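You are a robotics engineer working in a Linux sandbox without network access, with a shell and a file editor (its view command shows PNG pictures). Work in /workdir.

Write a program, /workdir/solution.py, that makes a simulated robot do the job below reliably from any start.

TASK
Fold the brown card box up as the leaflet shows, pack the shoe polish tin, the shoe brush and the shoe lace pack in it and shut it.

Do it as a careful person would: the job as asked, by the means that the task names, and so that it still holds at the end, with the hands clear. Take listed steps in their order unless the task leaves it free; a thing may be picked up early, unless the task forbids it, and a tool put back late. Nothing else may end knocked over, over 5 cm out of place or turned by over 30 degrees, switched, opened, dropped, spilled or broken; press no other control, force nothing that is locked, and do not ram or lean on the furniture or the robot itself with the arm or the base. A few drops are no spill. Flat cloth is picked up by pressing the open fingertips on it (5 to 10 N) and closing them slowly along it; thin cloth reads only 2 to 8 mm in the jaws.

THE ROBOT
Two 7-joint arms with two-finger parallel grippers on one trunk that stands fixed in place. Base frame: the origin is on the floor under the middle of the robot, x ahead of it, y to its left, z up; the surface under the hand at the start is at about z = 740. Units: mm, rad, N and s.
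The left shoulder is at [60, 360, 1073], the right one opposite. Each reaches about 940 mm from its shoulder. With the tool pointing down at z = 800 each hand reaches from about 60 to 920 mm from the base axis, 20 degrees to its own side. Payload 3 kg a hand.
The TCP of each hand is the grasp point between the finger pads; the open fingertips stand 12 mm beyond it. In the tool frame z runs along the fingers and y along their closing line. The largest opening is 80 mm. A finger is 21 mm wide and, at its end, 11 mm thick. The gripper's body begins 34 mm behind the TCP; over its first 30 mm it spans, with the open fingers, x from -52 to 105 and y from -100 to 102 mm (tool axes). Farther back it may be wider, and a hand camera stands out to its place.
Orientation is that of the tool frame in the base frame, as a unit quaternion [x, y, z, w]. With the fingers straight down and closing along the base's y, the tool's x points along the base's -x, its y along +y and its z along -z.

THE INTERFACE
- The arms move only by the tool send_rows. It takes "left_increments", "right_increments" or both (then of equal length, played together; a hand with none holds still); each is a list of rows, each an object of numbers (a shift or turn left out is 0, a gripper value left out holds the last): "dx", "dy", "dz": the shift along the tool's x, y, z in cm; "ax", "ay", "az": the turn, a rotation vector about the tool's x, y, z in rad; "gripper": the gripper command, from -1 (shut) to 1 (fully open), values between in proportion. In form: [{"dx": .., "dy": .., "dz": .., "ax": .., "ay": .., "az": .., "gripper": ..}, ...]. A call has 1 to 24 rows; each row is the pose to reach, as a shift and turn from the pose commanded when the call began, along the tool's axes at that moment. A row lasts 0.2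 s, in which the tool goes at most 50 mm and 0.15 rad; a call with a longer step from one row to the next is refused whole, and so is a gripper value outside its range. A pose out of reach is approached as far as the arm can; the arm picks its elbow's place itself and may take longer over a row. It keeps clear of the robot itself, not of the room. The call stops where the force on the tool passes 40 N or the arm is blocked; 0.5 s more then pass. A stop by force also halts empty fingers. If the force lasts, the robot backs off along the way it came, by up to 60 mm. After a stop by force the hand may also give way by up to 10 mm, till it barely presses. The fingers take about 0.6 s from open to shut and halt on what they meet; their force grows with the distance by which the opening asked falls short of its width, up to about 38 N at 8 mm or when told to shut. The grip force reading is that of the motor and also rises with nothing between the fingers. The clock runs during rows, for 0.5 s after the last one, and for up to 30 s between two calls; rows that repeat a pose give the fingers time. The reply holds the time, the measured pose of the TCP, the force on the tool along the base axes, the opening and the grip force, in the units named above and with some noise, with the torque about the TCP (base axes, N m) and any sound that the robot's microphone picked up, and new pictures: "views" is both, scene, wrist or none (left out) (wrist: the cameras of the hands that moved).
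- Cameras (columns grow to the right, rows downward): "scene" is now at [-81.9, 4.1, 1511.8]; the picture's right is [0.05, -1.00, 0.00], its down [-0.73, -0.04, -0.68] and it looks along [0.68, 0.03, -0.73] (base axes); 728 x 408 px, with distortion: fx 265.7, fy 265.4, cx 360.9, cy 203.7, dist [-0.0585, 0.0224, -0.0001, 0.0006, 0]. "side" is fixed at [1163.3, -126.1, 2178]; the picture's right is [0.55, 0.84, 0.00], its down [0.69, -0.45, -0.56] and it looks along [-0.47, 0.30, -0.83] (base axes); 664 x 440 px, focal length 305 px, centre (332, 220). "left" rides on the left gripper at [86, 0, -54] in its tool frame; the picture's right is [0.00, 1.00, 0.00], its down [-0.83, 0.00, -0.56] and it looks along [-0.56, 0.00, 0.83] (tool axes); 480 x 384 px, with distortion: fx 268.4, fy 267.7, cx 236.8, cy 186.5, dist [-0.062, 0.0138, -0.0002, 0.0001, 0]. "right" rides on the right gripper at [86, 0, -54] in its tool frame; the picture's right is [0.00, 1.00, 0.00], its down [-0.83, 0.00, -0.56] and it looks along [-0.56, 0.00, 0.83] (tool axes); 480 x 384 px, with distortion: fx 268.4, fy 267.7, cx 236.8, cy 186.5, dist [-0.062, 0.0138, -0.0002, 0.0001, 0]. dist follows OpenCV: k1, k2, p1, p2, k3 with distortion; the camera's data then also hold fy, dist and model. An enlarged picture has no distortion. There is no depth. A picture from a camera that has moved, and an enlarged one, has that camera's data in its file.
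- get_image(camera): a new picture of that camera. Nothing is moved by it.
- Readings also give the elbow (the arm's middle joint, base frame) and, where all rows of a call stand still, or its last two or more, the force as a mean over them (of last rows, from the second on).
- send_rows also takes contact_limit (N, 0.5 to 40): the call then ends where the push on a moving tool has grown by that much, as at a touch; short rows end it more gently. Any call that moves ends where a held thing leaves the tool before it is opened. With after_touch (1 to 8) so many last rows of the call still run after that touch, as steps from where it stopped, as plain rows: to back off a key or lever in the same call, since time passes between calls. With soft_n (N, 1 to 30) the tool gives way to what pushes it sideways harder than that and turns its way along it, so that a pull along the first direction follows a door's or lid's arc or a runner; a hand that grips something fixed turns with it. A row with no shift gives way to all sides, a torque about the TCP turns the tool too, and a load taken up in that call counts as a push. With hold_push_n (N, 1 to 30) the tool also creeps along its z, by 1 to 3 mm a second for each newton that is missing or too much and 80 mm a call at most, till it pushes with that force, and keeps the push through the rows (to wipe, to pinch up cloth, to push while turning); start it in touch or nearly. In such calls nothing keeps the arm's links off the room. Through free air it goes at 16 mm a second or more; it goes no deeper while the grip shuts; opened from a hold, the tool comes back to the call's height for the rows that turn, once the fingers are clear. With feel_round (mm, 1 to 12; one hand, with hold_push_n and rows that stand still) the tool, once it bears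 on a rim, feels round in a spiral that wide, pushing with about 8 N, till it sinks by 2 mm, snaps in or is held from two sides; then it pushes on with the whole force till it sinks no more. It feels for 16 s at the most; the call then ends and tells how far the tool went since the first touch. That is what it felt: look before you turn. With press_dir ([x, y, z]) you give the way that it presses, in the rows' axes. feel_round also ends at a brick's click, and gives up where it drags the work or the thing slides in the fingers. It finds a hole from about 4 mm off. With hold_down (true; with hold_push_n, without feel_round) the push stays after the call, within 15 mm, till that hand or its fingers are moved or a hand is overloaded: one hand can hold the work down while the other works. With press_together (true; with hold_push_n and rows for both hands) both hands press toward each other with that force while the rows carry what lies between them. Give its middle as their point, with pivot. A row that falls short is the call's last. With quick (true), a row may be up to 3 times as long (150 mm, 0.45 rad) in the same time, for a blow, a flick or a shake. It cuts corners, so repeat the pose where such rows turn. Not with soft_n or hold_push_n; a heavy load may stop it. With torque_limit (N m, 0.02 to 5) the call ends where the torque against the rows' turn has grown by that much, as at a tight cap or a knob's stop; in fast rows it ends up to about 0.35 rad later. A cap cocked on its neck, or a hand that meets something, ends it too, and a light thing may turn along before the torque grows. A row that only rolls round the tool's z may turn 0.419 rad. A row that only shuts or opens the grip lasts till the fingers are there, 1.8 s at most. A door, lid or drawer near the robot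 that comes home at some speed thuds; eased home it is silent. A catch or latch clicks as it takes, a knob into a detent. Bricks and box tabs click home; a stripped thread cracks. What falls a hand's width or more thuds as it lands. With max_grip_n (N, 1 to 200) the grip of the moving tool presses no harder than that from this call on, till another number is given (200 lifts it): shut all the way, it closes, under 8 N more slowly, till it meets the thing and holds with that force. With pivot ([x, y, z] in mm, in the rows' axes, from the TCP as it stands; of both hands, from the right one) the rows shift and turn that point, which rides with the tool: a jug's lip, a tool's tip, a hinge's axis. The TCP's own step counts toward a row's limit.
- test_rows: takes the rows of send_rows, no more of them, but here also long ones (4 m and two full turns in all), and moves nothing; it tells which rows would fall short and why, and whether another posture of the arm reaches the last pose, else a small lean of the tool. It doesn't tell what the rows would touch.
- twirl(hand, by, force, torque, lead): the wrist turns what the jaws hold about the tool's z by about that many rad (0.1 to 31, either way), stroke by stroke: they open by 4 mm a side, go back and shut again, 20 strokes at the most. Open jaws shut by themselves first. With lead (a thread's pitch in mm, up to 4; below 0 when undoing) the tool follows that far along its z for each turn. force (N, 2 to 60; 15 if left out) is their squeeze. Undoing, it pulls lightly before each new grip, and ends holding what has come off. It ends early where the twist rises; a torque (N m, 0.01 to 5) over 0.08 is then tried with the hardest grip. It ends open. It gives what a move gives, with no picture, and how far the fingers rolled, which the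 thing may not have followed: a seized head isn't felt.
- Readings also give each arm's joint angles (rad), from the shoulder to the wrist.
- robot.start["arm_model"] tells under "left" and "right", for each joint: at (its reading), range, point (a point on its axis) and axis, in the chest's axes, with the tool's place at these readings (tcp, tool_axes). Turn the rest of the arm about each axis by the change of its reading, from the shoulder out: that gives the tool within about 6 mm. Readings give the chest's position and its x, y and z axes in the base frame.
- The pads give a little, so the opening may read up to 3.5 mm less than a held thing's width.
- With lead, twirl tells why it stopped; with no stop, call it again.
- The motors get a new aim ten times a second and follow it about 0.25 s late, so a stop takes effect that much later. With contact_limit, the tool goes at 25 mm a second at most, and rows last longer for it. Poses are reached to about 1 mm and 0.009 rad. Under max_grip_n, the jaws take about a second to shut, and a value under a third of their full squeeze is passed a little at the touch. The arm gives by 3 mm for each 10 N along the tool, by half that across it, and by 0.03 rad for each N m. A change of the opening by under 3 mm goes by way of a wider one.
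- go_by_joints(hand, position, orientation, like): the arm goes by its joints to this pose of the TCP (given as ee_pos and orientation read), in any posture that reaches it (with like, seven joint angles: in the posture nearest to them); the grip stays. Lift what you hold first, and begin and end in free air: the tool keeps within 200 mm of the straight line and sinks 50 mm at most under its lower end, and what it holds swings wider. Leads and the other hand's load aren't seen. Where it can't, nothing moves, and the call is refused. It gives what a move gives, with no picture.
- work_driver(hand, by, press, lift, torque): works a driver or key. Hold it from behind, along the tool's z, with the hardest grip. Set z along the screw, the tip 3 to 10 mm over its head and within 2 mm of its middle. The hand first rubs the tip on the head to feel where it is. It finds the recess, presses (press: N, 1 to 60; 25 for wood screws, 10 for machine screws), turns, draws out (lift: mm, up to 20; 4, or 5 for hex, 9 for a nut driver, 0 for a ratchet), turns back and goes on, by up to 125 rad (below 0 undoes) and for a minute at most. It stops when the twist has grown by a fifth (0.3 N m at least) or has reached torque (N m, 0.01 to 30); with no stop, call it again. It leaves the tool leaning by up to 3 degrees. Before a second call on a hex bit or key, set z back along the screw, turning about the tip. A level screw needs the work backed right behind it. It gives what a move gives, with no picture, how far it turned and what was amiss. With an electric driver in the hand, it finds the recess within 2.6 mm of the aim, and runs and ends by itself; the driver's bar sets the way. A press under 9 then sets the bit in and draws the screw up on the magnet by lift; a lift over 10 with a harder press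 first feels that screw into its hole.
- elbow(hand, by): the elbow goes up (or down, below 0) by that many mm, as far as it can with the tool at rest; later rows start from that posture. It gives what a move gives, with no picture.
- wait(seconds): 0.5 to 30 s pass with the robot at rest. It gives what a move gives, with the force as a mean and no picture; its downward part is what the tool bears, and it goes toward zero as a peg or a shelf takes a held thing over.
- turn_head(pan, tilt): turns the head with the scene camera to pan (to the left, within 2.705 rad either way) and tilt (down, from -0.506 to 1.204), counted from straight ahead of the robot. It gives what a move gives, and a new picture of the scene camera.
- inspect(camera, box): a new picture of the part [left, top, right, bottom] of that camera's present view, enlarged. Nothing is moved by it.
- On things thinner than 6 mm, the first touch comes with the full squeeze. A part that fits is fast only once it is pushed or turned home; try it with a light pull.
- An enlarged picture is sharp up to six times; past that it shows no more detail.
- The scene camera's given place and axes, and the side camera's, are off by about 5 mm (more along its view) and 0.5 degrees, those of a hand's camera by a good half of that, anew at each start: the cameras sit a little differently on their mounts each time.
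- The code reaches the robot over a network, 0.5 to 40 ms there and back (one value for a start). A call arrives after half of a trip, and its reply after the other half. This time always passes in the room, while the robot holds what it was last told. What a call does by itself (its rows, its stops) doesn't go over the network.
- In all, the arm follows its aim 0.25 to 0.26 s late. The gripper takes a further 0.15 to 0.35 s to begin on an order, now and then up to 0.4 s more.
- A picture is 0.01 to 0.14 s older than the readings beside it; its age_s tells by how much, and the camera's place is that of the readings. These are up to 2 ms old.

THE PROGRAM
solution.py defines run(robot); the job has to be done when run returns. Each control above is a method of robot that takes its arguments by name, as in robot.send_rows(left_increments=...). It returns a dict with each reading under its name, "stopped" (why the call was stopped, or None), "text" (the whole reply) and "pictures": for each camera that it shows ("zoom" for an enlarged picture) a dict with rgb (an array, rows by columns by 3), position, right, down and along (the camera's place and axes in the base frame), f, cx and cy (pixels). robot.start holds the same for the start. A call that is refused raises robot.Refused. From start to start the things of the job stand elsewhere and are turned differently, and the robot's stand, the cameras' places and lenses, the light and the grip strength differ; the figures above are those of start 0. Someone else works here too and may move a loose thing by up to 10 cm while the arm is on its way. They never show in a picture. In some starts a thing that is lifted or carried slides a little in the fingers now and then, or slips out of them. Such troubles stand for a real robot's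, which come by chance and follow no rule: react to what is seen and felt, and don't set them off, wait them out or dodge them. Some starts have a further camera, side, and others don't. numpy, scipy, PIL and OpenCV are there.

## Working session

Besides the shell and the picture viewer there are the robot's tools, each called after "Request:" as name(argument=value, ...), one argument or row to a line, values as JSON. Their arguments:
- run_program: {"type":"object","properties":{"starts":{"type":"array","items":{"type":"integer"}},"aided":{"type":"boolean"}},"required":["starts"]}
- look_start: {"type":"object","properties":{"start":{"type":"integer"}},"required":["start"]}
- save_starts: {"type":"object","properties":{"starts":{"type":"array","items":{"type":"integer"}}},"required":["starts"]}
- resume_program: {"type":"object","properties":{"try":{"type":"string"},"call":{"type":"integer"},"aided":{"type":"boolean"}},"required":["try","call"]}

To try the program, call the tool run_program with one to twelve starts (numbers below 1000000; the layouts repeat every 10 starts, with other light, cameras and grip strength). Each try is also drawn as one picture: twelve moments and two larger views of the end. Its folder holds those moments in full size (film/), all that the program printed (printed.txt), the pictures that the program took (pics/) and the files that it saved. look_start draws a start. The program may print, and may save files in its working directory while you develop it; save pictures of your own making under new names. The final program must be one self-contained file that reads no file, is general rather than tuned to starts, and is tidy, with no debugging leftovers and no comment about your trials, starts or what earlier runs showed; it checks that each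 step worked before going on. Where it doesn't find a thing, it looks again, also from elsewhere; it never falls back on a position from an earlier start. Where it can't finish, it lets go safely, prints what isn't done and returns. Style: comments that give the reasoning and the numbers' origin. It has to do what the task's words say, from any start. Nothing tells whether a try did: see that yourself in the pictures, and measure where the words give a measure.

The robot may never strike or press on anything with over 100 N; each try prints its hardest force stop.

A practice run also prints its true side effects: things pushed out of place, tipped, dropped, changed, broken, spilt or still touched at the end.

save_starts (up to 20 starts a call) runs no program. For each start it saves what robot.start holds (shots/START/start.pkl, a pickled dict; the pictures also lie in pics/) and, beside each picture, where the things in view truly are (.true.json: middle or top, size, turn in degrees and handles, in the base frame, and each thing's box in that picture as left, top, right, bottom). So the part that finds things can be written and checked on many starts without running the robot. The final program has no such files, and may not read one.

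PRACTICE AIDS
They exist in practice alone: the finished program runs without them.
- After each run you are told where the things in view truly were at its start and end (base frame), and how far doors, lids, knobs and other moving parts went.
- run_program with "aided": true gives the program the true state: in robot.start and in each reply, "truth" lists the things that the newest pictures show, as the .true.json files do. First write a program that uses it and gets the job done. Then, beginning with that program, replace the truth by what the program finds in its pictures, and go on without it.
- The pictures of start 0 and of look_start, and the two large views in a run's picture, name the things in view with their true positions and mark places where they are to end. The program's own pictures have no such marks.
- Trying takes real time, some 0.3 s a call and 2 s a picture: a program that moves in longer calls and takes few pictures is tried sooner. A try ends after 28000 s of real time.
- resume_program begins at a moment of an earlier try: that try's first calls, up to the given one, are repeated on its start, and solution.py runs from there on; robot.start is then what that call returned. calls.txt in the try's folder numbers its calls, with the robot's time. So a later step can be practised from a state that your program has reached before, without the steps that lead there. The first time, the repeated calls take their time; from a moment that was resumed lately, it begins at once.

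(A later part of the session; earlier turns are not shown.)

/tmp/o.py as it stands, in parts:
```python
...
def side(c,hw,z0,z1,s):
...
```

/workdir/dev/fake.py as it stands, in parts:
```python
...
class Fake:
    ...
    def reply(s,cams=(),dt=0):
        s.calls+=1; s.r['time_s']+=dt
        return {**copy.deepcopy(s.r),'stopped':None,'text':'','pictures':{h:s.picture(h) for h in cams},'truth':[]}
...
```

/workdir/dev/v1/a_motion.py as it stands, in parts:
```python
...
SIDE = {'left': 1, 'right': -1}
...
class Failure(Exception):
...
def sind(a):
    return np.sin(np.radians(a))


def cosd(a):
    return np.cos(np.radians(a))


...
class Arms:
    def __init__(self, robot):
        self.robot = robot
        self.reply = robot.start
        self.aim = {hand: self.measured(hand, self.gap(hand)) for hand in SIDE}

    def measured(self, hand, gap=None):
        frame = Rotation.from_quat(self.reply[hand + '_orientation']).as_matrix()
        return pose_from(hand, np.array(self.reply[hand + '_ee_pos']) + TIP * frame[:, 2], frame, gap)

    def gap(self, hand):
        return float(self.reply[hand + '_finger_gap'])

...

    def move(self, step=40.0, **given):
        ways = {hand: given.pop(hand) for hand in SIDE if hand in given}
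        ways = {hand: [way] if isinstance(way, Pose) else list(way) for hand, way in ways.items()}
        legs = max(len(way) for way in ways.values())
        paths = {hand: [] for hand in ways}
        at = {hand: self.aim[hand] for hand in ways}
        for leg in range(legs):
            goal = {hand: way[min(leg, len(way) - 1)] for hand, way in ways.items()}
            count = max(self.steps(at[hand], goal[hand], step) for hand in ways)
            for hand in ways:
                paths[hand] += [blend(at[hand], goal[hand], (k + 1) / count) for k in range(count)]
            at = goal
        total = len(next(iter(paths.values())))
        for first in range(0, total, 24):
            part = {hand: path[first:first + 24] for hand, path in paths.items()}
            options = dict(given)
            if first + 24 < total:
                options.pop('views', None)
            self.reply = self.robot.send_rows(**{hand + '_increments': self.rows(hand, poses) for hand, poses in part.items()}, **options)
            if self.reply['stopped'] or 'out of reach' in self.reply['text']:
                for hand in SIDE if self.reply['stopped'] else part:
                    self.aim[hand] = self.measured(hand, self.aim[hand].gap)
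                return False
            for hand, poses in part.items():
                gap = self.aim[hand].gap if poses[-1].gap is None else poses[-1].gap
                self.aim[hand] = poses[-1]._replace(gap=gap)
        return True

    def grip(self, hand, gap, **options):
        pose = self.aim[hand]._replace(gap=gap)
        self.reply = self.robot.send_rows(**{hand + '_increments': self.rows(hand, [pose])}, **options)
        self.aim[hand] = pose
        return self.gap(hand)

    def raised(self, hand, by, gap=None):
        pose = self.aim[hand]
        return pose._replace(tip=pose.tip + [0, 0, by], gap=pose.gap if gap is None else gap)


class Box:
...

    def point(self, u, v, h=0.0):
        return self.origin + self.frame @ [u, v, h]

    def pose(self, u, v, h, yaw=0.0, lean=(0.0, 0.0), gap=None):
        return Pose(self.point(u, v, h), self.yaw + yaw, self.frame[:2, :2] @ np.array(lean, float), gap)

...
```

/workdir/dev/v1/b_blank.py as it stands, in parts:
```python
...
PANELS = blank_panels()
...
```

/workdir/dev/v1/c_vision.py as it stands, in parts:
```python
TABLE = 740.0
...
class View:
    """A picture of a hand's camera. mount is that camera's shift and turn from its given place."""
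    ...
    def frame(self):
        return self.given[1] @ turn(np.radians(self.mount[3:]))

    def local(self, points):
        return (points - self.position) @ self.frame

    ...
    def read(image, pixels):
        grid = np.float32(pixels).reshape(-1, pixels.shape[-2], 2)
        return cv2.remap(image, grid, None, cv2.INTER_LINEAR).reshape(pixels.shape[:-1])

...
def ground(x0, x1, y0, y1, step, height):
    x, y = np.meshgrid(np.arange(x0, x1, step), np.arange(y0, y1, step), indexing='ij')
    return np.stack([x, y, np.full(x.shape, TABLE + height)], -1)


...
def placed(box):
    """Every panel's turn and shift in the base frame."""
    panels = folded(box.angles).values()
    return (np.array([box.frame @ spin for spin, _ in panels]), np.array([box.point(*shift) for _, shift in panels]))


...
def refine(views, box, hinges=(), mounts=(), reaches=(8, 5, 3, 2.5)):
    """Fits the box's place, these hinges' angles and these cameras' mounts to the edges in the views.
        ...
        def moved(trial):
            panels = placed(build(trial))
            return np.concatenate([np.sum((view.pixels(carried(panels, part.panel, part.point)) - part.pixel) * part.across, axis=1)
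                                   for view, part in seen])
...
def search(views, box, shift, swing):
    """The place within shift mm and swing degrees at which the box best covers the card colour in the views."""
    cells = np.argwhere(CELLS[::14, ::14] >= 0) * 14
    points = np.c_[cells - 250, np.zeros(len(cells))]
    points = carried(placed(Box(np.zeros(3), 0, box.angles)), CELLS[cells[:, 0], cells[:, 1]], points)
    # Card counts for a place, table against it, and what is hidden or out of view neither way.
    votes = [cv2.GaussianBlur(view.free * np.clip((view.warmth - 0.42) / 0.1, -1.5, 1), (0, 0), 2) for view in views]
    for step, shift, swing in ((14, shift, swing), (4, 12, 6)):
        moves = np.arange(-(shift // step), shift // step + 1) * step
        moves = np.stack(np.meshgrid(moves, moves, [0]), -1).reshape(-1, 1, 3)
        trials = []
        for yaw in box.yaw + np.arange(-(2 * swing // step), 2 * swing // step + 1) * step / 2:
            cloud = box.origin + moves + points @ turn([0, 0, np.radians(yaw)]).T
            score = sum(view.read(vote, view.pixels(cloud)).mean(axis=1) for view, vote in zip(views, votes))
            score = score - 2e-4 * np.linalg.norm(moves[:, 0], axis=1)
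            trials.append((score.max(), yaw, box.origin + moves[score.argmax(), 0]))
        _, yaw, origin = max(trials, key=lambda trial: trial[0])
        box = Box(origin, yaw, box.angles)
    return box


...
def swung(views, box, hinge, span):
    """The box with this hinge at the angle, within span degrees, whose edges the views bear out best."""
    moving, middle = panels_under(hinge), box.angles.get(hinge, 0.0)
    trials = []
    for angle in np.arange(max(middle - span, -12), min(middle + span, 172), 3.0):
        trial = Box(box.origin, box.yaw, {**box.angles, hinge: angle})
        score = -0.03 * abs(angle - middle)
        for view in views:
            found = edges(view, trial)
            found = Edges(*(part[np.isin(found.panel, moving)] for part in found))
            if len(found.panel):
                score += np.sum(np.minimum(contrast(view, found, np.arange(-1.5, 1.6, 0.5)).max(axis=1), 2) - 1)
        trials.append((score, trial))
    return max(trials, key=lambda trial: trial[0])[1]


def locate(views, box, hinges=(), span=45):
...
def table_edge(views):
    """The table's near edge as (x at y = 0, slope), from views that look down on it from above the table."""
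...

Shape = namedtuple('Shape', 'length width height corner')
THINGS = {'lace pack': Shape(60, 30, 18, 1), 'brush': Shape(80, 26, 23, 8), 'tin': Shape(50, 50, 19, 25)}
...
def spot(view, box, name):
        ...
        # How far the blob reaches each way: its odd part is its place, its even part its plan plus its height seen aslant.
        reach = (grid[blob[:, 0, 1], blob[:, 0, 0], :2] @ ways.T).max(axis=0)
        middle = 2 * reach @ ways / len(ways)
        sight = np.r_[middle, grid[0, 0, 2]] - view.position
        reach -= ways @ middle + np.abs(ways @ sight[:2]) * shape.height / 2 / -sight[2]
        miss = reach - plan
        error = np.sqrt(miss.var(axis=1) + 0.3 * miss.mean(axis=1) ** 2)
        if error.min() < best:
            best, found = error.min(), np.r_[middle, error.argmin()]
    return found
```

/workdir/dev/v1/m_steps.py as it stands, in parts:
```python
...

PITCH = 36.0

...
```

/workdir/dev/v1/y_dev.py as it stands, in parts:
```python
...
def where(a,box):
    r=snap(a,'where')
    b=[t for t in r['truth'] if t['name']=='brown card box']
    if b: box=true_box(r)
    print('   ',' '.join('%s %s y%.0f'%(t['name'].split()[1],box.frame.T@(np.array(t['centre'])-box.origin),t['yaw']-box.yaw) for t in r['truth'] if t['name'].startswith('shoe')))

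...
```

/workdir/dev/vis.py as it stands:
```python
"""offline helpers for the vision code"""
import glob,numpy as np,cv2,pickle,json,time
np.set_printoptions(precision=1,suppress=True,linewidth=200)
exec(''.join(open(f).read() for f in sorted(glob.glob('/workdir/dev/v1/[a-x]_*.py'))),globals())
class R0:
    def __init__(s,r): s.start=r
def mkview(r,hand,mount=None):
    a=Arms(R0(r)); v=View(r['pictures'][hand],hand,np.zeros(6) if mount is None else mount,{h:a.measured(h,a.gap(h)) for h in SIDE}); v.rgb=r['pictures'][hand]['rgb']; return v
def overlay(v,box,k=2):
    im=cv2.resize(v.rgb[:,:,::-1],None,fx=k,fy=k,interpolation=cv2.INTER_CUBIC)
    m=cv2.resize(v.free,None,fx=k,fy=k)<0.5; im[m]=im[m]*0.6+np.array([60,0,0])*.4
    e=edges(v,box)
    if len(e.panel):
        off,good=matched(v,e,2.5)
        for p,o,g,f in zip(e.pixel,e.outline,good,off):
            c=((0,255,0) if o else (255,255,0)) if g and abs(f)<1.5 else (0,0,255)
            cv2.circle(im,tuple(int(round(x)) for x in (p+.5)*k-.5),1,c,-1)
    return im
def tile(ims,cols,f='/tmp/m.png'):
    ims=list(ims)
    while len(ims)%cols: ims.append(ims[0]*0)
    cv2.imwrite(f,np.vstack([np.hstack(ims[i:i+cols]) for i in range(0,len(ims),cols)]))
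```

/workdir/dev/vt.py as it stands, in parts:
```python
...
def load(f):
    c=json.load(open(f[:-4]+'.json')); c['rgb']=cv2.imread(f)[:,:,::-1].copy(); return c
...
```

View /tmp/m.png

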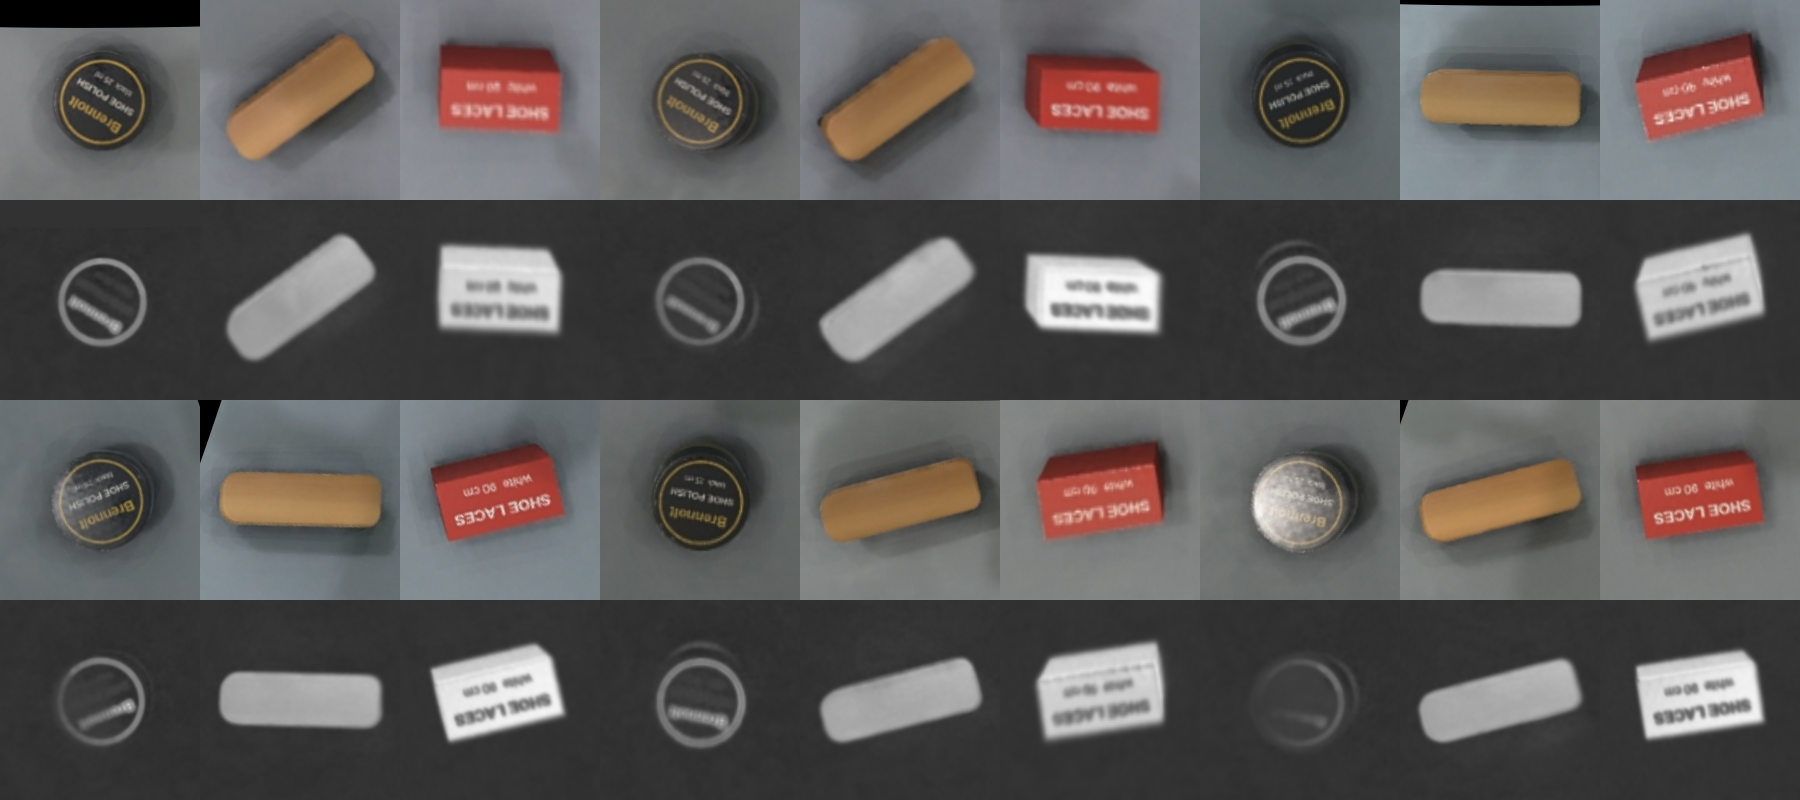

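```bash
cd /workdir; python3 - <<'E'
p='dev/v1/c_vision.py'; s=open(p).read()
i=s.index("Shape = namedtuple(")
new='''Shape = namedtuple('Shape', 'length width corner low high')
# The coloured part of each thing: upright, and lying on its side.
SHAPES = {'lace pack': (Shape(60, 30, 1, 0, 18), Shape(60, 18, 1, 0, 30)),
          'brush': (Shape(80, 26, 8, 13, 21), Shape(80, 11, 3, 2, 24))}
RING, TIN_TOP = 20.5, 19.0


def covered(view, box):
    """The pixels that the card takes up."""
    mask = np.zeros(view.free.shape, np.uint8)
    for (_, _, _, outline), spin, shift in zip(PANELS.values(), *placed(box)):
        cv2.fillPoly(mask, [np.int32(view.pixels(np.c_[outline, np.zeros(len(outline))] @ spin.T + shift))], 1)
    return np.float32(cv2.dilate(mask, np.ones((7, 7), np.uint8)))


def spot_tin(view):
    grid = ground(500, 880, -520, 520, 1, TIN_TOP)
    pixels = view.pixels(grid)
    warmth = view.read(view.warmth, pixels)
    lines = np.minimum(cv2.morphologyEx(warmth, cv2.MORPH_TOPHAT, np.ones((7, 7), np.uint8)) / 0.12, 1)
    radius = np.hypot(*np.mgrid[-27:28, -27:28])
    ring, beside = np.abs(radius - RING) < 1, np.abs(np.abs(radius - RING) - 4) < 1
    score = cv2.filter2D(lines * view.read(view.free, pixels), -1, ring / ring.sum() - beside / beside.sum())
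    return np.r_[grid[np.unravel_index(score.argmax(), score.shape)][:2], 0, score.max()] if score.max() > 0.4 else None


def spot(view, box, name):
    """Where this thing lies, as (x, y, yaw of its length), or None."""
    if name == 'tin':
        return spot_tin(view)
    on_card = covered(view, box)
    red = cv2.morphologyEx(np.uint8(view.redness > np.where(on_card, 0.55, 0.45)), cv2.MORPH_CLOSE, np.ones((5, 5), np.uint8))
    wood = np.uint8(view.warmth > np.where(on_card, 0.62, 0.4)) & ~cv2.dilate(red, np.ones((7, 7), np.uint8))
    mask = cv2.morphologyEx(red if name == 'lace pack' else wood, cv2.MORPH_OPEN, np.ones((3, 3), np.uint8)) * view.free
    bearings = np.arange(0, 360, 5.0)
    ways = np.c_[cosd(bearings), sind(bearings)]
    turned = bearings - np.arange(0, 180)[:, None]
    best, found = 2.5, None
    for length, width, corner, low, high in SHAPES[name]:
        grid = ground(500, 880, -520, 520, 1, (low + high) / 2)
        plan = (length / 2 - corner) * np.abs(cosd(turned)) + (width / 2 - corner) * np.abs(sind(turned)) + corner
        for blob in cv2.findContours(np.uint8(view.read(mask, view.pixels(grid)) > 0.5), cv2.RETR_EXTERNAL, cv2.CHAIN_APPROX_SIMPLE)[0]:
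            if cv2.contourArea(blob) < max(500, 0.7 * cv2.contourArea(cv2.convexHull(blob))):
                continue
            # How far the blob reaches each way: its odd part is its place, its even part its plan plus its height seen aslant.
            reach = (grid[blob[:, 0, 1], blob[:, 0, 0], :2] @ ways.T).max(axis=0)
            middle = 2 * reach @ ways / len(ways)
            sight = np.r_[middle, grid[0, 0, 2]] - view.position
            miss = reach - ways @ middle - np.abs(ways @ sight[:2]) * (high - low) / 2 / -sight[2] - plan
            error = np.sqrt(miss.var(axis=1) + 0.3 * miss.mean(axis=1) ** 2)
            if error.min() < best:
                best, found = error.min(), np.r_[middle, error.argmin(), error.min()]
    return found
'''
open(p,'w').write(s[:i]+new)
E
cat > /tmp/t.py <<'E'
import sys; sys.path.insert(0,'/workdir/dev')
from vis import *
import re
def test(V,r,T):
    out=[]
    for n,tn in (('lace pack','shoe lace pack'),('brush','shoe brush'),('tin','shoe polish tin')):
        for v in V:
            p=spot(v,r,n)
            if p is not None:
                d=p-[*T[tn]['centre'][:2],T[tn]['yaw'],0]; d[2]=(d[2]+90)%180-90 if n!='tin' else 0
                out.append('%s/%s%s'%(n[:4],v.hand[0],d))
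    return ' '.join(out)
for st in (0,2,5):
  L=[l for l in open(f'/workdir/runs/045_start{st}/printed.txt') if l.startswith('mounts')][0]
  M=[np.array(x.split(),float) for x in re.findall(r'\[([^\]]*)\]',L)[:2]]
  for n in (15,16,17):
    r=pickle.load(open(f'/workdir/runs/045_start{st}/rep_{n:03d}.pkl','rb'))
    T={t['name']:t for t in r['truth']}
    if n==15: b=T['brown card box']; b=Box([*b['centre'][:2],740],b['yaw']+90)
    t0=time.time(); print(st,n,test([mkview(r,h,m) for h,m in zip(SIDE,M)],b,T),'%.1f'%(time.time()-t0))
for i in range(0,20):
    S=pickle.load(open(f'/workdir/shots/{i}/start.pkl','rb'))
    T={}
    for c in S['pictures']:
        J=json.load(open(f'/workdir/shots/{i}/pics/000_{c}.true.json')); J=J if isinstance(J,list) else J.get('things',J)
        T.update({t['name']:t for t in J})
    M={h:np.zeros(6) for h in SIDE}
    V=[mkview(S,h,M[h]) for h in SIDE]
    b=T['brown card box']
    r,q=refine(V,Box([*b['centre'][:2],740],b['yaw']+90),mounts=list(M.values()),reaches=(10,8,5,3,2.5))
    cw=[np.percentile(v.warmth[(cv2.erode(covered(v,r),np.ones((15,15)))>0)&(v.free>0)],[5,50,99]) for v in V]
    fl=[]
    for v in V:
        px=v.pixels(ground(380,490,-300,300,5,0)); ok=v.read(v.free,px)>.9
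        fl.append(np.percentile(v.read(v.warmth,px)[ok],[50,95]) if ok.any() else np.zeros(2))
    print(i,'card',*(np.int32(c*100) for c in cw),'floor',*(np.int32(c*100) for c in fl),test(V,r,T))
L=pickle.load(open('/workdir/runs/045_start0/log.pkl','rb'))
for n,name,k,r in L[2:9]: print(n,[t['centre'] for t in r.get('truth',[]) if t['name']=='brown card box'],len(r.get('truth',[])))
E
python3 /tmp/t.py
```

```text
0 15 lace/r[ 1.8 -0.9 -1.   1.4] brus/r[-0.1 -0.4 -1.   0.8] tin/l[1.  1.  0.  0.8] 1.8
0 16 lace/r[ 2.2  0.8 -1.   1. ] brus/r[0.4 0.5 0.  0.7] tin/l[1.  1.  0.  0.9] 1.5
0 17 lace/r[1.5 1.8 0.  0.8] brus/r[-0.3  1.   0.   0.4] tin/l[1.  0.  0.  0.9] 1.9
2 15 lace/r[ 0.4 -1.7 -1.   1.1] brus/r[-1.1 -0.1  1.   0.7] tin/l[0.  0.  0.  0.8] 1.7
2 16 lace/r[ 0.7 -0.8  0.   1.3] brus/r[-0.   0.1 -1.   0.5] tin/l[0.  0.  0.  0.9] 2.2
2 17 lace/r[1.  0.9 0.  0.8] brus/r[-0.9  2.1 -1.   0.3] tin/l[1.  0.  0.  0.9] 1.6
5 15 lace/r[ 2.2 -1.9 -1.   1.1] brus/r[ 0.5 -0.6  1.   0.8] tin/l[1.  1.  0.  0.8] 2.2
5 16 lace/r[ 2.4 -1.   0.   1.1] brus/r[ 1.4 -0.  -1.   0.5] tin/l[1.  0.  0.  0.9] 1.5
5 17 lace/r[2.1 1.2 0.  1. ] brus/r[0.2 1.7 0.  0.4] tin/l[1.  0.  0.  0.7] 1.3
0 card [42 45 47] [42 45 47] floor [18 23] [18 20] lace/r[-0.9  1.5  0.   1.6] brus/r[-2.   0.6  0.   0.8] tin/l[-1.   2.   0.   0.8]
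1 card [43 45 48] [42 45 48] floor [19 43] [18 20] lace/r[-0.4  2.1  0.   1.2] brus/r[3.2 2.  0.  0.5] tin/l[0.  1.  0.  0.6]
2 card [42 45 48] [42 45 47] floor [0 0] [19 20] lace/r[ 0.9 -0.1  0.   1.5] brus/r[-0.2  1.   0.   0.9] tin/l[-1.   0.   0.   0.8]
3 card [42 45 47] [42 44 47] floor [19 40] [19 21] lace/r[ 0.9  0.1 -3.   1.6] brus/r[-0.5  1.   0.   0.9] tin/l[2.  1.  0.  0.7]
4 card [42 45 48] [42 45 48] floor [19 23] [18 20] lace/r[ 1.2 -1.6  1.   1.3] brus/r[-0.8 -0.3 -1.   0.7] tin/l[-2.  -1.   0.   0.7]
5 card [42 45 47] [42 44 47] floor [19 44] [18 21] lace/r[ 3.5 -4.   0.   1.5] brus/r[ 2.1 -3.2  0.   0.9] tin/l[ 3.  -2.   0.   0.6]
6 card [42 45 48] [42 45 48] floor [18 22] [18 20] lace/r[ 0.3 -1.8 -1.   1.1] brus/r[-1.1 -1.9  0.   0.7] tin/l[-2.  -2.   0.   0.8]
7 card [43 45 48] [42 45 48] floor [0 0] [19 21] lace/r[2.2 0.5 1.  1.5] brus/r[ 0.7  0.9 -1.   0.7] tin/l[-2.   1.   0.   0.7]
8 card [43 45 47] [42 44 47] floor [0 0] [18 20] lace/r[-6.1 -1.2 -3.   1.5] brus/r[-2.9 -0.7  0.   0.7] tin/l[-2.   0.   0.   0.8]
9 card [42 45 47] [42 45 47] floor [19 39] [19 21] lace/r[ 0.5 -1.6 -1.   1.6] brus/r[-1.  -0.7  1.   0.8] tin/l[0.  0.  0.  0.7]
10 card [43 45 48] [42 45 47] floor [19 38] [19 21] lace/r[-1.2 -2.2  0.   1.5] brus/r[-2.9 -1.7  0.   0.5] tin/l[-2.   0.   0.   0.7]
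11 card [42 45 48] [42 45 48] floor [18 25] [19 20] lace/r[-0.9 -2.2 -1.   1.2] brus/r[-2.5 -0.8  0.   0.6] tin/l[-2.  -1.   0.   0.8]
12 card [43 45 48] [42 45 47] floor [19 26] [0 0] lace/r[ 1.6 -2.   0.   1.4] brus/r[ 1.4 -0.9  0.   0.7] tin/l[ 1.  -2.   0.   0.5]
13 card [42 45 47] [42 45 47] floor [19 41] [0 0] lace/r[ 2.5 -2.2 -1.   1. ] brus/r[ 2.  -1.5  0.   0.6] tin/l[ 1.  -2.   0.   0.6]
14 card [42 45 47] [42 45 47] floor [19 41] [19 21] lace/r[-3.6  1.6 -1.   1.3] brus/r[0.1 1.4 1.  0.7] tin/l[-2.   1.   0.   0.6]
15 card [42 45 47] [42 45 47] floor [19 43] [18 20] lace/r[ 2.6 -1.  -1.   1.5] brus/r[ 1.  -0.6  1.   0.7] tin/l[-1.   0.   0.   0.6]
16 card [43 46 49] [43 46 48] floor [19 42] [19 21] lace/r[2.8 0.2 0.  1.5] brus/r[ 1.3 -0.3  1.   0.9] tin/l[ 2.  -1.   0.   0.6]
17 card [42 45 47] [42 45 47] floor [0 0] [0 0] lace/r[-2.8  0.5 -1.   1.3] brus/r[-3.5  1.1  0.   0.5] tin/l[-3.   2.   0.   0.8]
18 card [43 45 47] [42 45 47] floor [19 45] [0 0] lace/r[-0.2 -2.  -2.   1.2] brus/r[-1.5 -2.1  0.   0.6] tin/l[-1.  -2.   0.   0.6]
19 card [42 45 48] [42 45 47] floor [19 41] [19 21] lace/r[3.7 0.8 1.  1.5] brus/r[2.6 0.7 1.  1. ] tin/l[0.  1.  0.  0.8]
3 [[659.0, 35.0, 741.0]] 16
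4 [[659.0, 35.0, 741.0]] 16
5 [[659.0, 35.0, 741.0]] 16
6 [[630.0, 16.0, 741.0]] 16
7 [[606.0, 20.0, 741.0]] 16
8 [[605.0, 20.0, 741.0]] 16
9 [[605.0, 20.0, 741.0]] 16
```

```bash
cd /workdir; cat dev/chk.py; echo ------; cat /tmp/c.py; echo -----; cat dev/lg.py; cat dev/mk.sh
```

```text
"""offline clearance checker: exec step code with a fake robot; expect(...) gives hinge angles (lists = per leg of next move)"""
import glob,numpy as np,cv2,sys
src=''.join(open(f).read() for f in sorted(glob.glob('/workdir/dev/v1/[a-x]_*.py')))
G={}; exec(src,G)
globals().update({k:v for k,v in G.items() if not k.startswith('__')})
AB={'fW':'front','bW':'back','Lid':'lid','tuck':'tuck'}
for S,n in(('L','left'),('R','right')):
    AB.update({S+'fE':n+' front ear',S+'bE':n+' back ear',S+'oW':n+' outer',S+'Wt':n+' top',S+'iW':n+' inner',S+'w':n+' wing'})
BA={v:k for k,v in AB.items()}; BA['base']='base'
PTS={}
for n,(p,_,_,o) in PANELS.items():
    o=np.array(o,float); g=np.mgrid[o[:,0].min():o[:,0].max():4,o[:,1].min():o[:,1].max():4].reshape(2,-1).T
    g=[q for q in g if cv2.pointPolygonTest(o.astype(np.float32),tuple(map(float,q)),False)>0]
    for a,b in zip(o,np.roll(o,-1,0)): g+=list(np.linspace(a,b,int(np.linalg.norm(b-a)/1.5)+2))
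    PTS[n]=np.c_[np.array(g),np.zeros(len(g))]
def boxes(g):
    B={'body':((-33,-104,-110),(33,104,-45)),'block':((-52,-17,-95),(-27,17,-56)),'cam':((72,-15,-88),(105,15,-56)),'arm':((31,-10,-90),(105,10,-70)),'link7':((-48,-48,-230),(48,90,-110))}
    for s,nm in((1,'+'),(-1,'-')):
        for k,(t,z0,z1) in enumerate([(10.2,-18,0),(14,-23,-20),(19,-29,-26),(25,-46,-34)]):
            y=sorted([s*g/2,s*(g/2+t)]); B[('tip' if k==0 else 'root%d'%k)+nm]=((-10.5,y[0],z0),(10.5,y[1],z1))
    return B
LAST=[0]; STATE={}; NEXT={}; TAG=['']; BOX=[None]; LIM=[4]; FING=[1.5]
def expect(hand=None,**kw):
    for k,v in kw.items():
        if k[0] in 'so' and hand: k={'left':'L','right':'R'}[hand if k[0]=='s' else OTHER[hand]]+k[1:]
        if isinstance(v,(list,tuple)): NEXT[AB[k]]=list(v)
        else: STATE[AB[k]]=v
def clear(pose,state,out,hand,where):
    box=BOX[0]; R=box.frame.T@axes(pose); t=box.frame.T@(pose.tip-box.origin); F=folded(state); B=boxes(pose.gap or 0)
    for bn,(lo,hi) in B.items():
        c=np.array([[x,y,z] for x in(lo[0],hi[0]) for y in(lo[1],hi[1]) for z in(lo[2],hi[2])])@R.T+t
        k=(hand,bn.rstrip('123+-') if 'root' in bn else bn,'table'); d=c[:,2].min()
        if d<out.get(k,(99,))[0]: out[k]=(d,where)
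    for n,P in PTS.items():
        Q=(P@F[n][0].T+F[n][1]-t)@R
        if np.abs(Q-[0,0,-100]).max(1).min()>140: continue
        for bn,(lo,hi) in B.items():
            q=np.maximum(np.array(lo)-Q,Q-np.array(hi)); d=(np.linalg.norm(np.maximum(q,0),axis=1)+np.minimum(q.max(1),0)).min()-1
            k=(hand,bn.rstrip('123+-') if 'root' in bn else bn,BA[n])
            if d<out.get(k,(99,))[0]: out[k]=(d,where)
def hands(p,q,out,where):
    if np.linalg.norm(p.tip-q.tip)>330: return
    for an,(lo,hi) in boxes(p.gap or 0).items():
        if an[:3] in('tip','roo'): continue
        P=np.stack(np.meshgrid(*[np.linspace(l,h,max(2,int((h-l)/12))) for l,h in zip(lo,hi)]),-1).reshape(-1,3)
        Q=(P@axes(p).T+p.tip-q.tip)@axes(q)
        for bn,(l2,h2) in boxes(q.gap or 0).items():
            e=np.maximum(np.array(l2)-Q,Q-np.array(h2)); d=(np.linalg.norm(np.maximum(e,0),axis=1)+np.minimum(e.max(1),0)).min()-10
            k=('H','hand','hand-10')
            if d<out.get(k,(99,))[0]: out[k]=(d,where+an+'/'+bn)
class Fake(Arms):
    def __init__(s,aim): s.aim=aim; s.robot=s; s.n=0; s.reply={'stopped':None,'text':''}
    def wait(s,**k): return s.reply
    def force(s,h): return np.array([0,0,30.])
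    def gap(s,h): return s.aim[h].gap
    def measured(s,h,gap=None): return s.aim[h]
    def grip(s,h,gap,**k): s.move(**{h:s.aim[h]._replace(gap=gap)}); return gap
    def move(s,step=40,**given):
        import inspect
        fr=[f for f in inspect.stack()[1:] if f.function not in('grip','press')][0]
        ways={h:([w] if isinstance(w,Pose) else list(w)) for h,w in given.items() if h in SIDE}; out={}
        legs=max(map(len,ways.values()))
        for leg in range(legs):
            new={**STATE,**{k:v[min(leg,len(v)-1)] for k,v in NEXT.items()}}
            old=dict(s.aim)
            for h,w in ways.items():
                goal=w[min(leg,len(w)-1)]; n=min(8,s.steps(s.aim[h],goal,6))
                for k in range(1,n+1):
                    st={q:STATE.get(q,0)+(new[q]-STATE.get(q,0))*k/n for q in new}
                    clear(blend(s.aim[h],goal,k/n),st,out,h[0].upper(),'%.1f'%(leg+k/n))
                    o=OTHER[h]; og=ways[o][min(leg,len(ways[o])-1)] if o in ways else old[o]
                    hands(blend(old[h],goal,k/n),blend(old[o],og,k/n),out,'%.1f'%(leg+k/n))
                s.aim[h]=goal._replace(gap=s.aim[h].gap if goal.gap is None else goal.gap)
            STATE.update(new)
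        NEXT.clear(); s.n+=1
        bad=['%s.%s/%s %.0f@%s'%(*k,d,w) for k,(d,w) in sorted(out.items()) if d<(FING[0] if k[1][:3] in('tip','roo') else LIM[0])]
        if bad and bad!=LAST[0]: print(('%s:%d '%(fr.function,s.n)+'; '.join(bad))[:230])
        LAST[0]=bad
        return True
def env(box,**state):
    BOX[0]=box; STATE.clear(); expect(**state)
    G.update(expect=expect,snap=lambda a,t,**k:print('  --',t),wsnap=lambda *a,**k:0,peek=lambda *a,**k:0,where=lambda *a,**k:0,show=lambda *a,**k:0,look=lambda *a,**k:box)
    return Fake({h:box.pose(-60,260*SIDE[h],200,0,(0,0),0) for h in SIDE})
------
import sys; sys.path.insert(0,'/workdir/dev')
from chk import *
box=Box([590,10,740],0)
a=env(box,fW=86,bW=84,RoW=90,LoW=90,RWt=90,LWt=90,RiW=90,LiW=90,RfE=90,LfE=90,RbE=90,LbE=90)
a.aim['left']=box.pose(-6,0,75,0,(0,0),54); a.aim['right']=box.pose(-45,-230,75,0,(0,0),46)
FING[0]=-2
G['shut'](a,box)
-----
import pickle,sys
L=pickle.load(open('/workdir/runs/%s/log.pkl'%sys.argv[1],'rb'))
ns=set(map(int,sys.argv[2:]))
for n,name,kw,r in L:
    if n in ns and "left_ee_pos" in r:
        print(n,name,{k:(len(v) if isinstance(v,list) else v) for k,v in kw.items()})
        for h in('left','right'): print('   ',h[0],r[h+'_ee_pos'],r[h+'_orientation'],'F',r[h+'_contact_force'],'T',r[h+'_torque'],'g',r[h+'_finger_gap'],'elb',r[h+'_elbow'])
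#!/bin/sh
cd /workdir; cat dev/v1/[a-z]_*.py > solution.py; python3 -m py_compile solution.py
```

```bash
cd /workdir; ls runs/043_start9 | tr '\n' ' ' | cut -c1-600; echo; grep -rl "dropped" runs/*/*.txt runs/*/*.json 2>/dev/null | head; head -20 runs/043_start9/printed.txt | cut -c1-200; echo; head -30 runs/042_start9/printed.txt | cut -c1-200
```

```text
calls.txt film film.png log.pkl pics printed.txt s01_look.png s02_where.png s03_where.png s04_look.png s05_wpinch.png s06_wleft.png s07_wpinch.png s08_bent.png s09_corner.png s10_wleft.png s11_carry.png s12_carry.png s13_carry.png s14_in.png s15_flat.png s16_pressed.png s17_left.png s18_away.png s19_end.png solution.py 

[253] look box[603, 9, 741] y-6 t0 LLidw=-1 LWt=91 LbE=89 LfE=89 LiW=89 Lid=-2 LoW=89 RLidw=2 bW=84 fW=86
[256] room R [-7.6  4.4 27.1] F [ 0.1 -0.1  0.2] gap 35.8
[258] where box[604, 13, 741] y-6 t0 LLidw=-1 RLidw=2
    polish [-11.9 321.4   9. ] y-80 brush [ 5.6 14.6 15. ] y178 lace [ -0.  -30.1  11. ] y181
grip 48.3
[264] down L [-3.3  0.7 26.9] F [-2.4  1.  13.5] gap 48.8
[267] where box[605, 13, 741] y-6 t0 Lid=-2 bW=84 fW=86
    polish [-3.8 -2.4 34. ] y7 brush [ 5.1 18.6 15. ] y180 lace [ -0.9 -30.3  11. ] y181
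[268] look box[605, 13, 741] y-6 t0 Lid=-2 bW=84 fW=86
tuck pinch 1.5
[275] wing L [ 55.9  51.6 107.9] F [-0.9 -0.1 -0.4] gap 9.4
[276] wpinch box[602, 15, 741] y-7 t0 LLidw=168 Lid=1 RLidw=2 bW=84 fW=86 tuck=-0
[279] wleft box[601, 15, 741] y-7 t0 LLidw=92 Lid=0 RLidw=2 bW=84 tuck=0
tuck pinch 1.4
[288] wing R [ 48.4 -53.6  95.6] F [ 1.7 -0.6 -1. ] gap 13.1
[289] wpinch box[597, 14, 741] y-6 t0 LLidw=92 Lid=-4 RLidw=153 bW=84 fW=86 tuck=4
[292] bent box[600, 15, 741] y-7 t0 LLidw=92 Lid=-0 RLidw=153 bW=84 fW=86 tuck=30
[295] corner L [ 48.7  -3.2 136.8] F [ 0.1 -0.1  1.5] gap 40.6
[296] corner box[601, 19, 742] y-10 t2 LLidw=92 Lid=-0 RLidw=152 bW=84 fW=86 tuck=112
[299] wleft box[603, 19, 741] y-10 t0 LLidw=92 Lid=-1 RLidw=91 bW=84 tuck=112

[234] look box[592, 4, 741] y2 t0 LWt=91 LiW=89 RLidw=2 RWt=89 RfE=89 RiW=90 RoW=89 bW=84 fW=86
{'polish': ([624.0, 334.0], -86.0), 'brush': ([615.0, -334.0], -88.0), 'lace': ([592.0, -27.0], -177.0)}
grip 25.2
   NOTE 239 stopped in row 12 (right hand): the held thing left the tool; the commanded pose is now the measured one []
{'polish': ([624.0, 334.0], -86.0), 'brush': ([604.0, -274.0], -121.0), 'lace': ([592.0, -27.0], -177.0)}
grip 25.4
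[247] down R [-6.1 28.9 14.7] F [-0.1 -0.2  3.4] gap 25.4
[250] where box[592, 5, 741] y2 t0 LLidw=-1 Lid=0 bW=84 fW=86 tuck=-0
    polish [ 43.5 327.7   9. ] y-88 brush [ 6.  28.8 13. ] y-180 lace [ -1.1 -31.   11. ] y-180
[253] room R [-4.5 -3.6 13.2] F [-0.1  0.1  0. ] gap 55.9
[255] where box[592, 4, 741] y2 t0 LLidw=-1 RLidw=2
    polish [ 42.9 328.8   9. ] y-88 brush [ 5.6 49.8 13. ] y-181 lace [  0.1 -59.   11. ] y-180
grip 48.3
[262] down L [-5.7 -3.  13. ] F [ 0.4  0.  -0.3] gap 48.3
[265] where box[592, 2, 741] y2 t0 Lid=0 bW=84 fW=86
    polish [-8.1 -2.7 11. ] y0 brush [ 6.  59.8 13. ] y177 lace [  0.1 -59.   11. ] y-180
[266] look box[592, 2, 741] y2 t0 Lid=0 bW=84 fW=86
tuck pinch 1.5
[273] wing L [ 57.4  51.9 112.8] F [-0.8  0.  -0.1] gap 8.8
[274] wpinch box[591, 2, 741] y2 t0 LLidw=167 Lid=0 RLidw=2 bW=84 fW=86 tuck=0
[277] wleft box[589, 2, 741] y2 t0 LLidw=89 Lid=-0 RLidw=2 bW=84 tuck=1
tuck pinch 1.6
[286] wing R [ 52.9 -56.4  94.1] F [-0.2 -0.3 -0.2] gap 13.4
[287] wpinch box[592, 2, 741] y2 t0 LLidw=89 Lid=0 RLidw=148 bW=84 fW=86 tuck=0
[290] bent box[592, 3, 741] y2 t0 LLidw=89 Lid=1 RLidw=148 bW=84 fW=86 tuck=29
[293] corner L [ 49.6  -1.5 139.7] F [-0.4  0.3  1.1] gap 40.7
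[294] corner box[593, 5, 741] y1 t0 LLidw=89 Lid=0 RLidw=146 bW=84 fW=86 tuck=105
[297] wleft box[592, 6, 741] y0 t0 LLidw=89 Lid=1 RLidw=86 bW=84 tuck=105
[298] (105, 24) L [ 19.1  -2.5 124.8] F [0.4 0.7 2.1] gap 41.0
[299] carry box[591, 5, 741] y0 t0 LLidw=89 Lid=14 RLidw=86 bW=86 fW=86 tuck=108
```

```bash
cd /workdir; cp -r dev/v1 dev/v1_old; rm dev/v1/d_eyes.py; python3 - <<'E'
import re
p='dev/v1/a_motion.py'; s=open(p).read()
s=s.replace("""        self.aim = {hand: self.measured(hand, self.gap(hand)) for hand in SIDE}
""","""        self.aim = {hand: self.measured(hand, self.gap(hand)) for hand in SIDE}
        self.mounts = {hand: np.zeros(6) for hand in SIDE}
""")
s=s.replace("def move(self, step=40.0, **given):","def attempt(self, step=40.0, **given):")
i=s.index("    def grip(self"); j=s.index("    def raised(")
s=s[:i]+'''    def move(self, step=40.0, **given):
        if not self.attempt(step, **given):
            raise Failure(self.reply['stopped'] or 'a pose is out of reach')

    def grip(self, hand, gap, **options):
        self.aim[hand] = self.aim[hand]._replace(gap=gap)
        self.move(**{hand: self.aim[hand]}, **options)
        return self.gap(hand)

    def wait(self, seconds):
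        self.reply = self.robot.wait(seconds=seconds)

    def views(self):
        """The hands' pictures in the newest reply."""
        poses = {hand: self.measured(hand, self.gap(hand)) for hand in SIDE}
        return [View(picture, hand, self.mounts[hand], poses) for hand, picture in self.reply['pictures'].items() if hand in SIDE]

    def visit(self, step=40.0, **ways):
        """Moves, lets the trunk settle for two rows, and gives the views of the hands that moved."""
        ways = {hand: [way] if isinstance(way, Pose) else list(way) for hand, way in ways.items()}
        legs = max(len(way) for way in ways.values()) + 2
        self.move(step, views='wrist', **{hand: way + way[-1:] * (legs - len(way)) for hand, way in ways.items()})
        return self.views()

'''+s[j:]
s=s.replace('''    def point(self, u, v, h=0.0):''','''    def bent(self, angles):
        return Box(self.origin, self.yaw, {**self.angles, **angles})

    def point(self, u, v, h=0.0):''')
s=s.replace('''    def pose(self, u, v, h,''','''    def local(self, x, y):
        return (np.array([x, y]) - self.origin[:2]) @ self.frame[:2, :2]

    def pose(self, u, v, h,''')
open(p,'w').write(s)

p='dev/v1/c_vision.py'; s=open(p).read()
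s=s.replace("(view.warmth - 0.42) / 0.1","(view.warmth - 0.32) / 0.1")
s=s.replace("trial = Box(box.origin, box.yaw, {**box.angles, hinge: angle})","trial = box.bent({hinge: angle})")
s=s.replace("return np.r_[grid[np.unravel_index(score.argmax(), score.shape)][:2], 0, score.max()] if","return np.r_[grid[np.unravel_index(score.argmax(), score.shape)][:2], 0] if")
s=s.replace("np.r_[middle, error.argmin(), error.min()]","np.r_[middle, error.argmin()]")
open(p,'w').write(s)

p='dev/v1/m_steps.py'; s=open(p).read()
s=s[s.index('PITCH = 36.0'):]
s=re.sub(r"(?m)^ *(show|snap|wsnap|where)\(.*\n","",s)
s=re.sub(r"a\.reply = a\.robot\.wait\(seconds=([\d.]+)\)(; snap\(.*\))?",r"a.wait(\1)",s)
s=re.sub(r"print\('[a-z ]+', (a\.grip\(.*\))\)",r"\1",s)
open(p,'w').write('\n\n'+s)
E
cat > dev/v1/k_look.py <<'E'


def station(box, hand, yaw=0, lean=0, gap=0):
    """Beside the box, where the hand can turn without reaching the card."""
    s = SIDE[hand]
    return box.pose(-45, 215 * s, 120, yaw * s, (0, -lean * s), gap)


def lookout(box, hand):
    return box.pose(-45, 125 * SIDE[hand], 170, 0, (0, 0), 0)


def look(a, box, angles=None, hinges=(), hands=SIDE):
    """Looks at the box, which should have these angles by now, and measures its place and these hinges."""
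    box = box.bent(angles or {})
    views = a.visit(**{hand: [station(box, hand), lookout(box, hand)] for hand in hands})
    box, share = locate(views, box, [*(angles or {}), *hinges])
    return box


def survey(a):
    views = a.views()
    box = search(views, Box([640, 0, TABLE], 0), 160, 70)
    box, _ = refine(views, box, reaches=(12, 8, 5))
    stand = Box(box.origin, 0)
    views += a.visit(**{hand: stand.pose(-40, 130 * s, 190, 0, gap=0) for hand, s in SIDE.items()})
    across = a.visit(**{hand: stand.pose(40, 110 * s, 190, -90 * s, gap=0) for hand, s in SIDE.items()})
    box, share = refine(views + across, box, mounts=list(a.mounts.values()), reaches=(12, 8, 5, 3, 2.5))
    edge, slope = table_edge(across)
    sides = [place[1] for view in views[2:] for place in (spot(view, box, name) for name in WIDTH) if place is not None]
    lane = (min([y for y in sides if y > box.origin[1]] + [340]) + max([y for y in sides if y < box.origin[1]] + [-340])) / 2
    lane = np.clip(lane, -30, 30)
    return box, Box([edge + slope * lane + 74, lane, TABLE], 0)


def drag(a, box, goal):
    """both hands press on the side flaps and slide the blank"""
    def at(b, hand, h):
        return b.pose(0, 150 * SIDE[hand], h, yaw=-b.yaw, gap=0)
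    for attempt in range(6):
        views = a.visit(**{hand: at(box, hand, 150) for hand in SIDE})
        box, share = locate(views, box)
        if np.all(np.abs(goal.origin - box.origin) < [5, 10, 1]) and abs(goal.yaw - box.yaw) < 2.5:
            return box
        a.move(**{hand: at(box, hand, 25) for hand in SIDE})
        a.move(step=8, **{hand: at(box, hand, 6) for hand in SIDE})
        a.move(step=3, **{hand: at(box, hand, -1.5) for hand in SIDE})
        shift, swing = (goal.origin - box.origin) * [1.25, 1.1, 0], 1.25 * (goal.yaw - box.yaw)
        way = [Box(box.origin + shift * [t, min(1, 2 * t), 0], box.yaw + swing * t) for t in np.arange(1, 9) / 8]
        a.move(step=5, **{hand: [at(b, hand, -1.5) for b in way] for hand in SIDE})
        a.move(step=15, **{hand: at(way[-1], hand, 30) for hand in SIDE})
        box = goal
    raise Failure('the blank would not slide to the table edge')
E
sed -n '/^def put_in/,/^HINGE/p' dev/v1/m_steps.py | head -5; grep -n "a.move(step=2, " dev/v1/m_steps.py
```

```text
def put_in(a, box, hand, thing, width, u, v, height, tilt=0, drop=1.5):
    s = SIDE[hand]
    (x, y), yaw = thing
    yaw = (yaw + 90 + 60 * s) % 180 - 90 - 60 * s
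    x, y = np.array([x, y]) + (-3 - u) * np.array([cosd(yaw), sind(yaw)])
65:        a.move(step=2, **{hand: at(-depth)})
```

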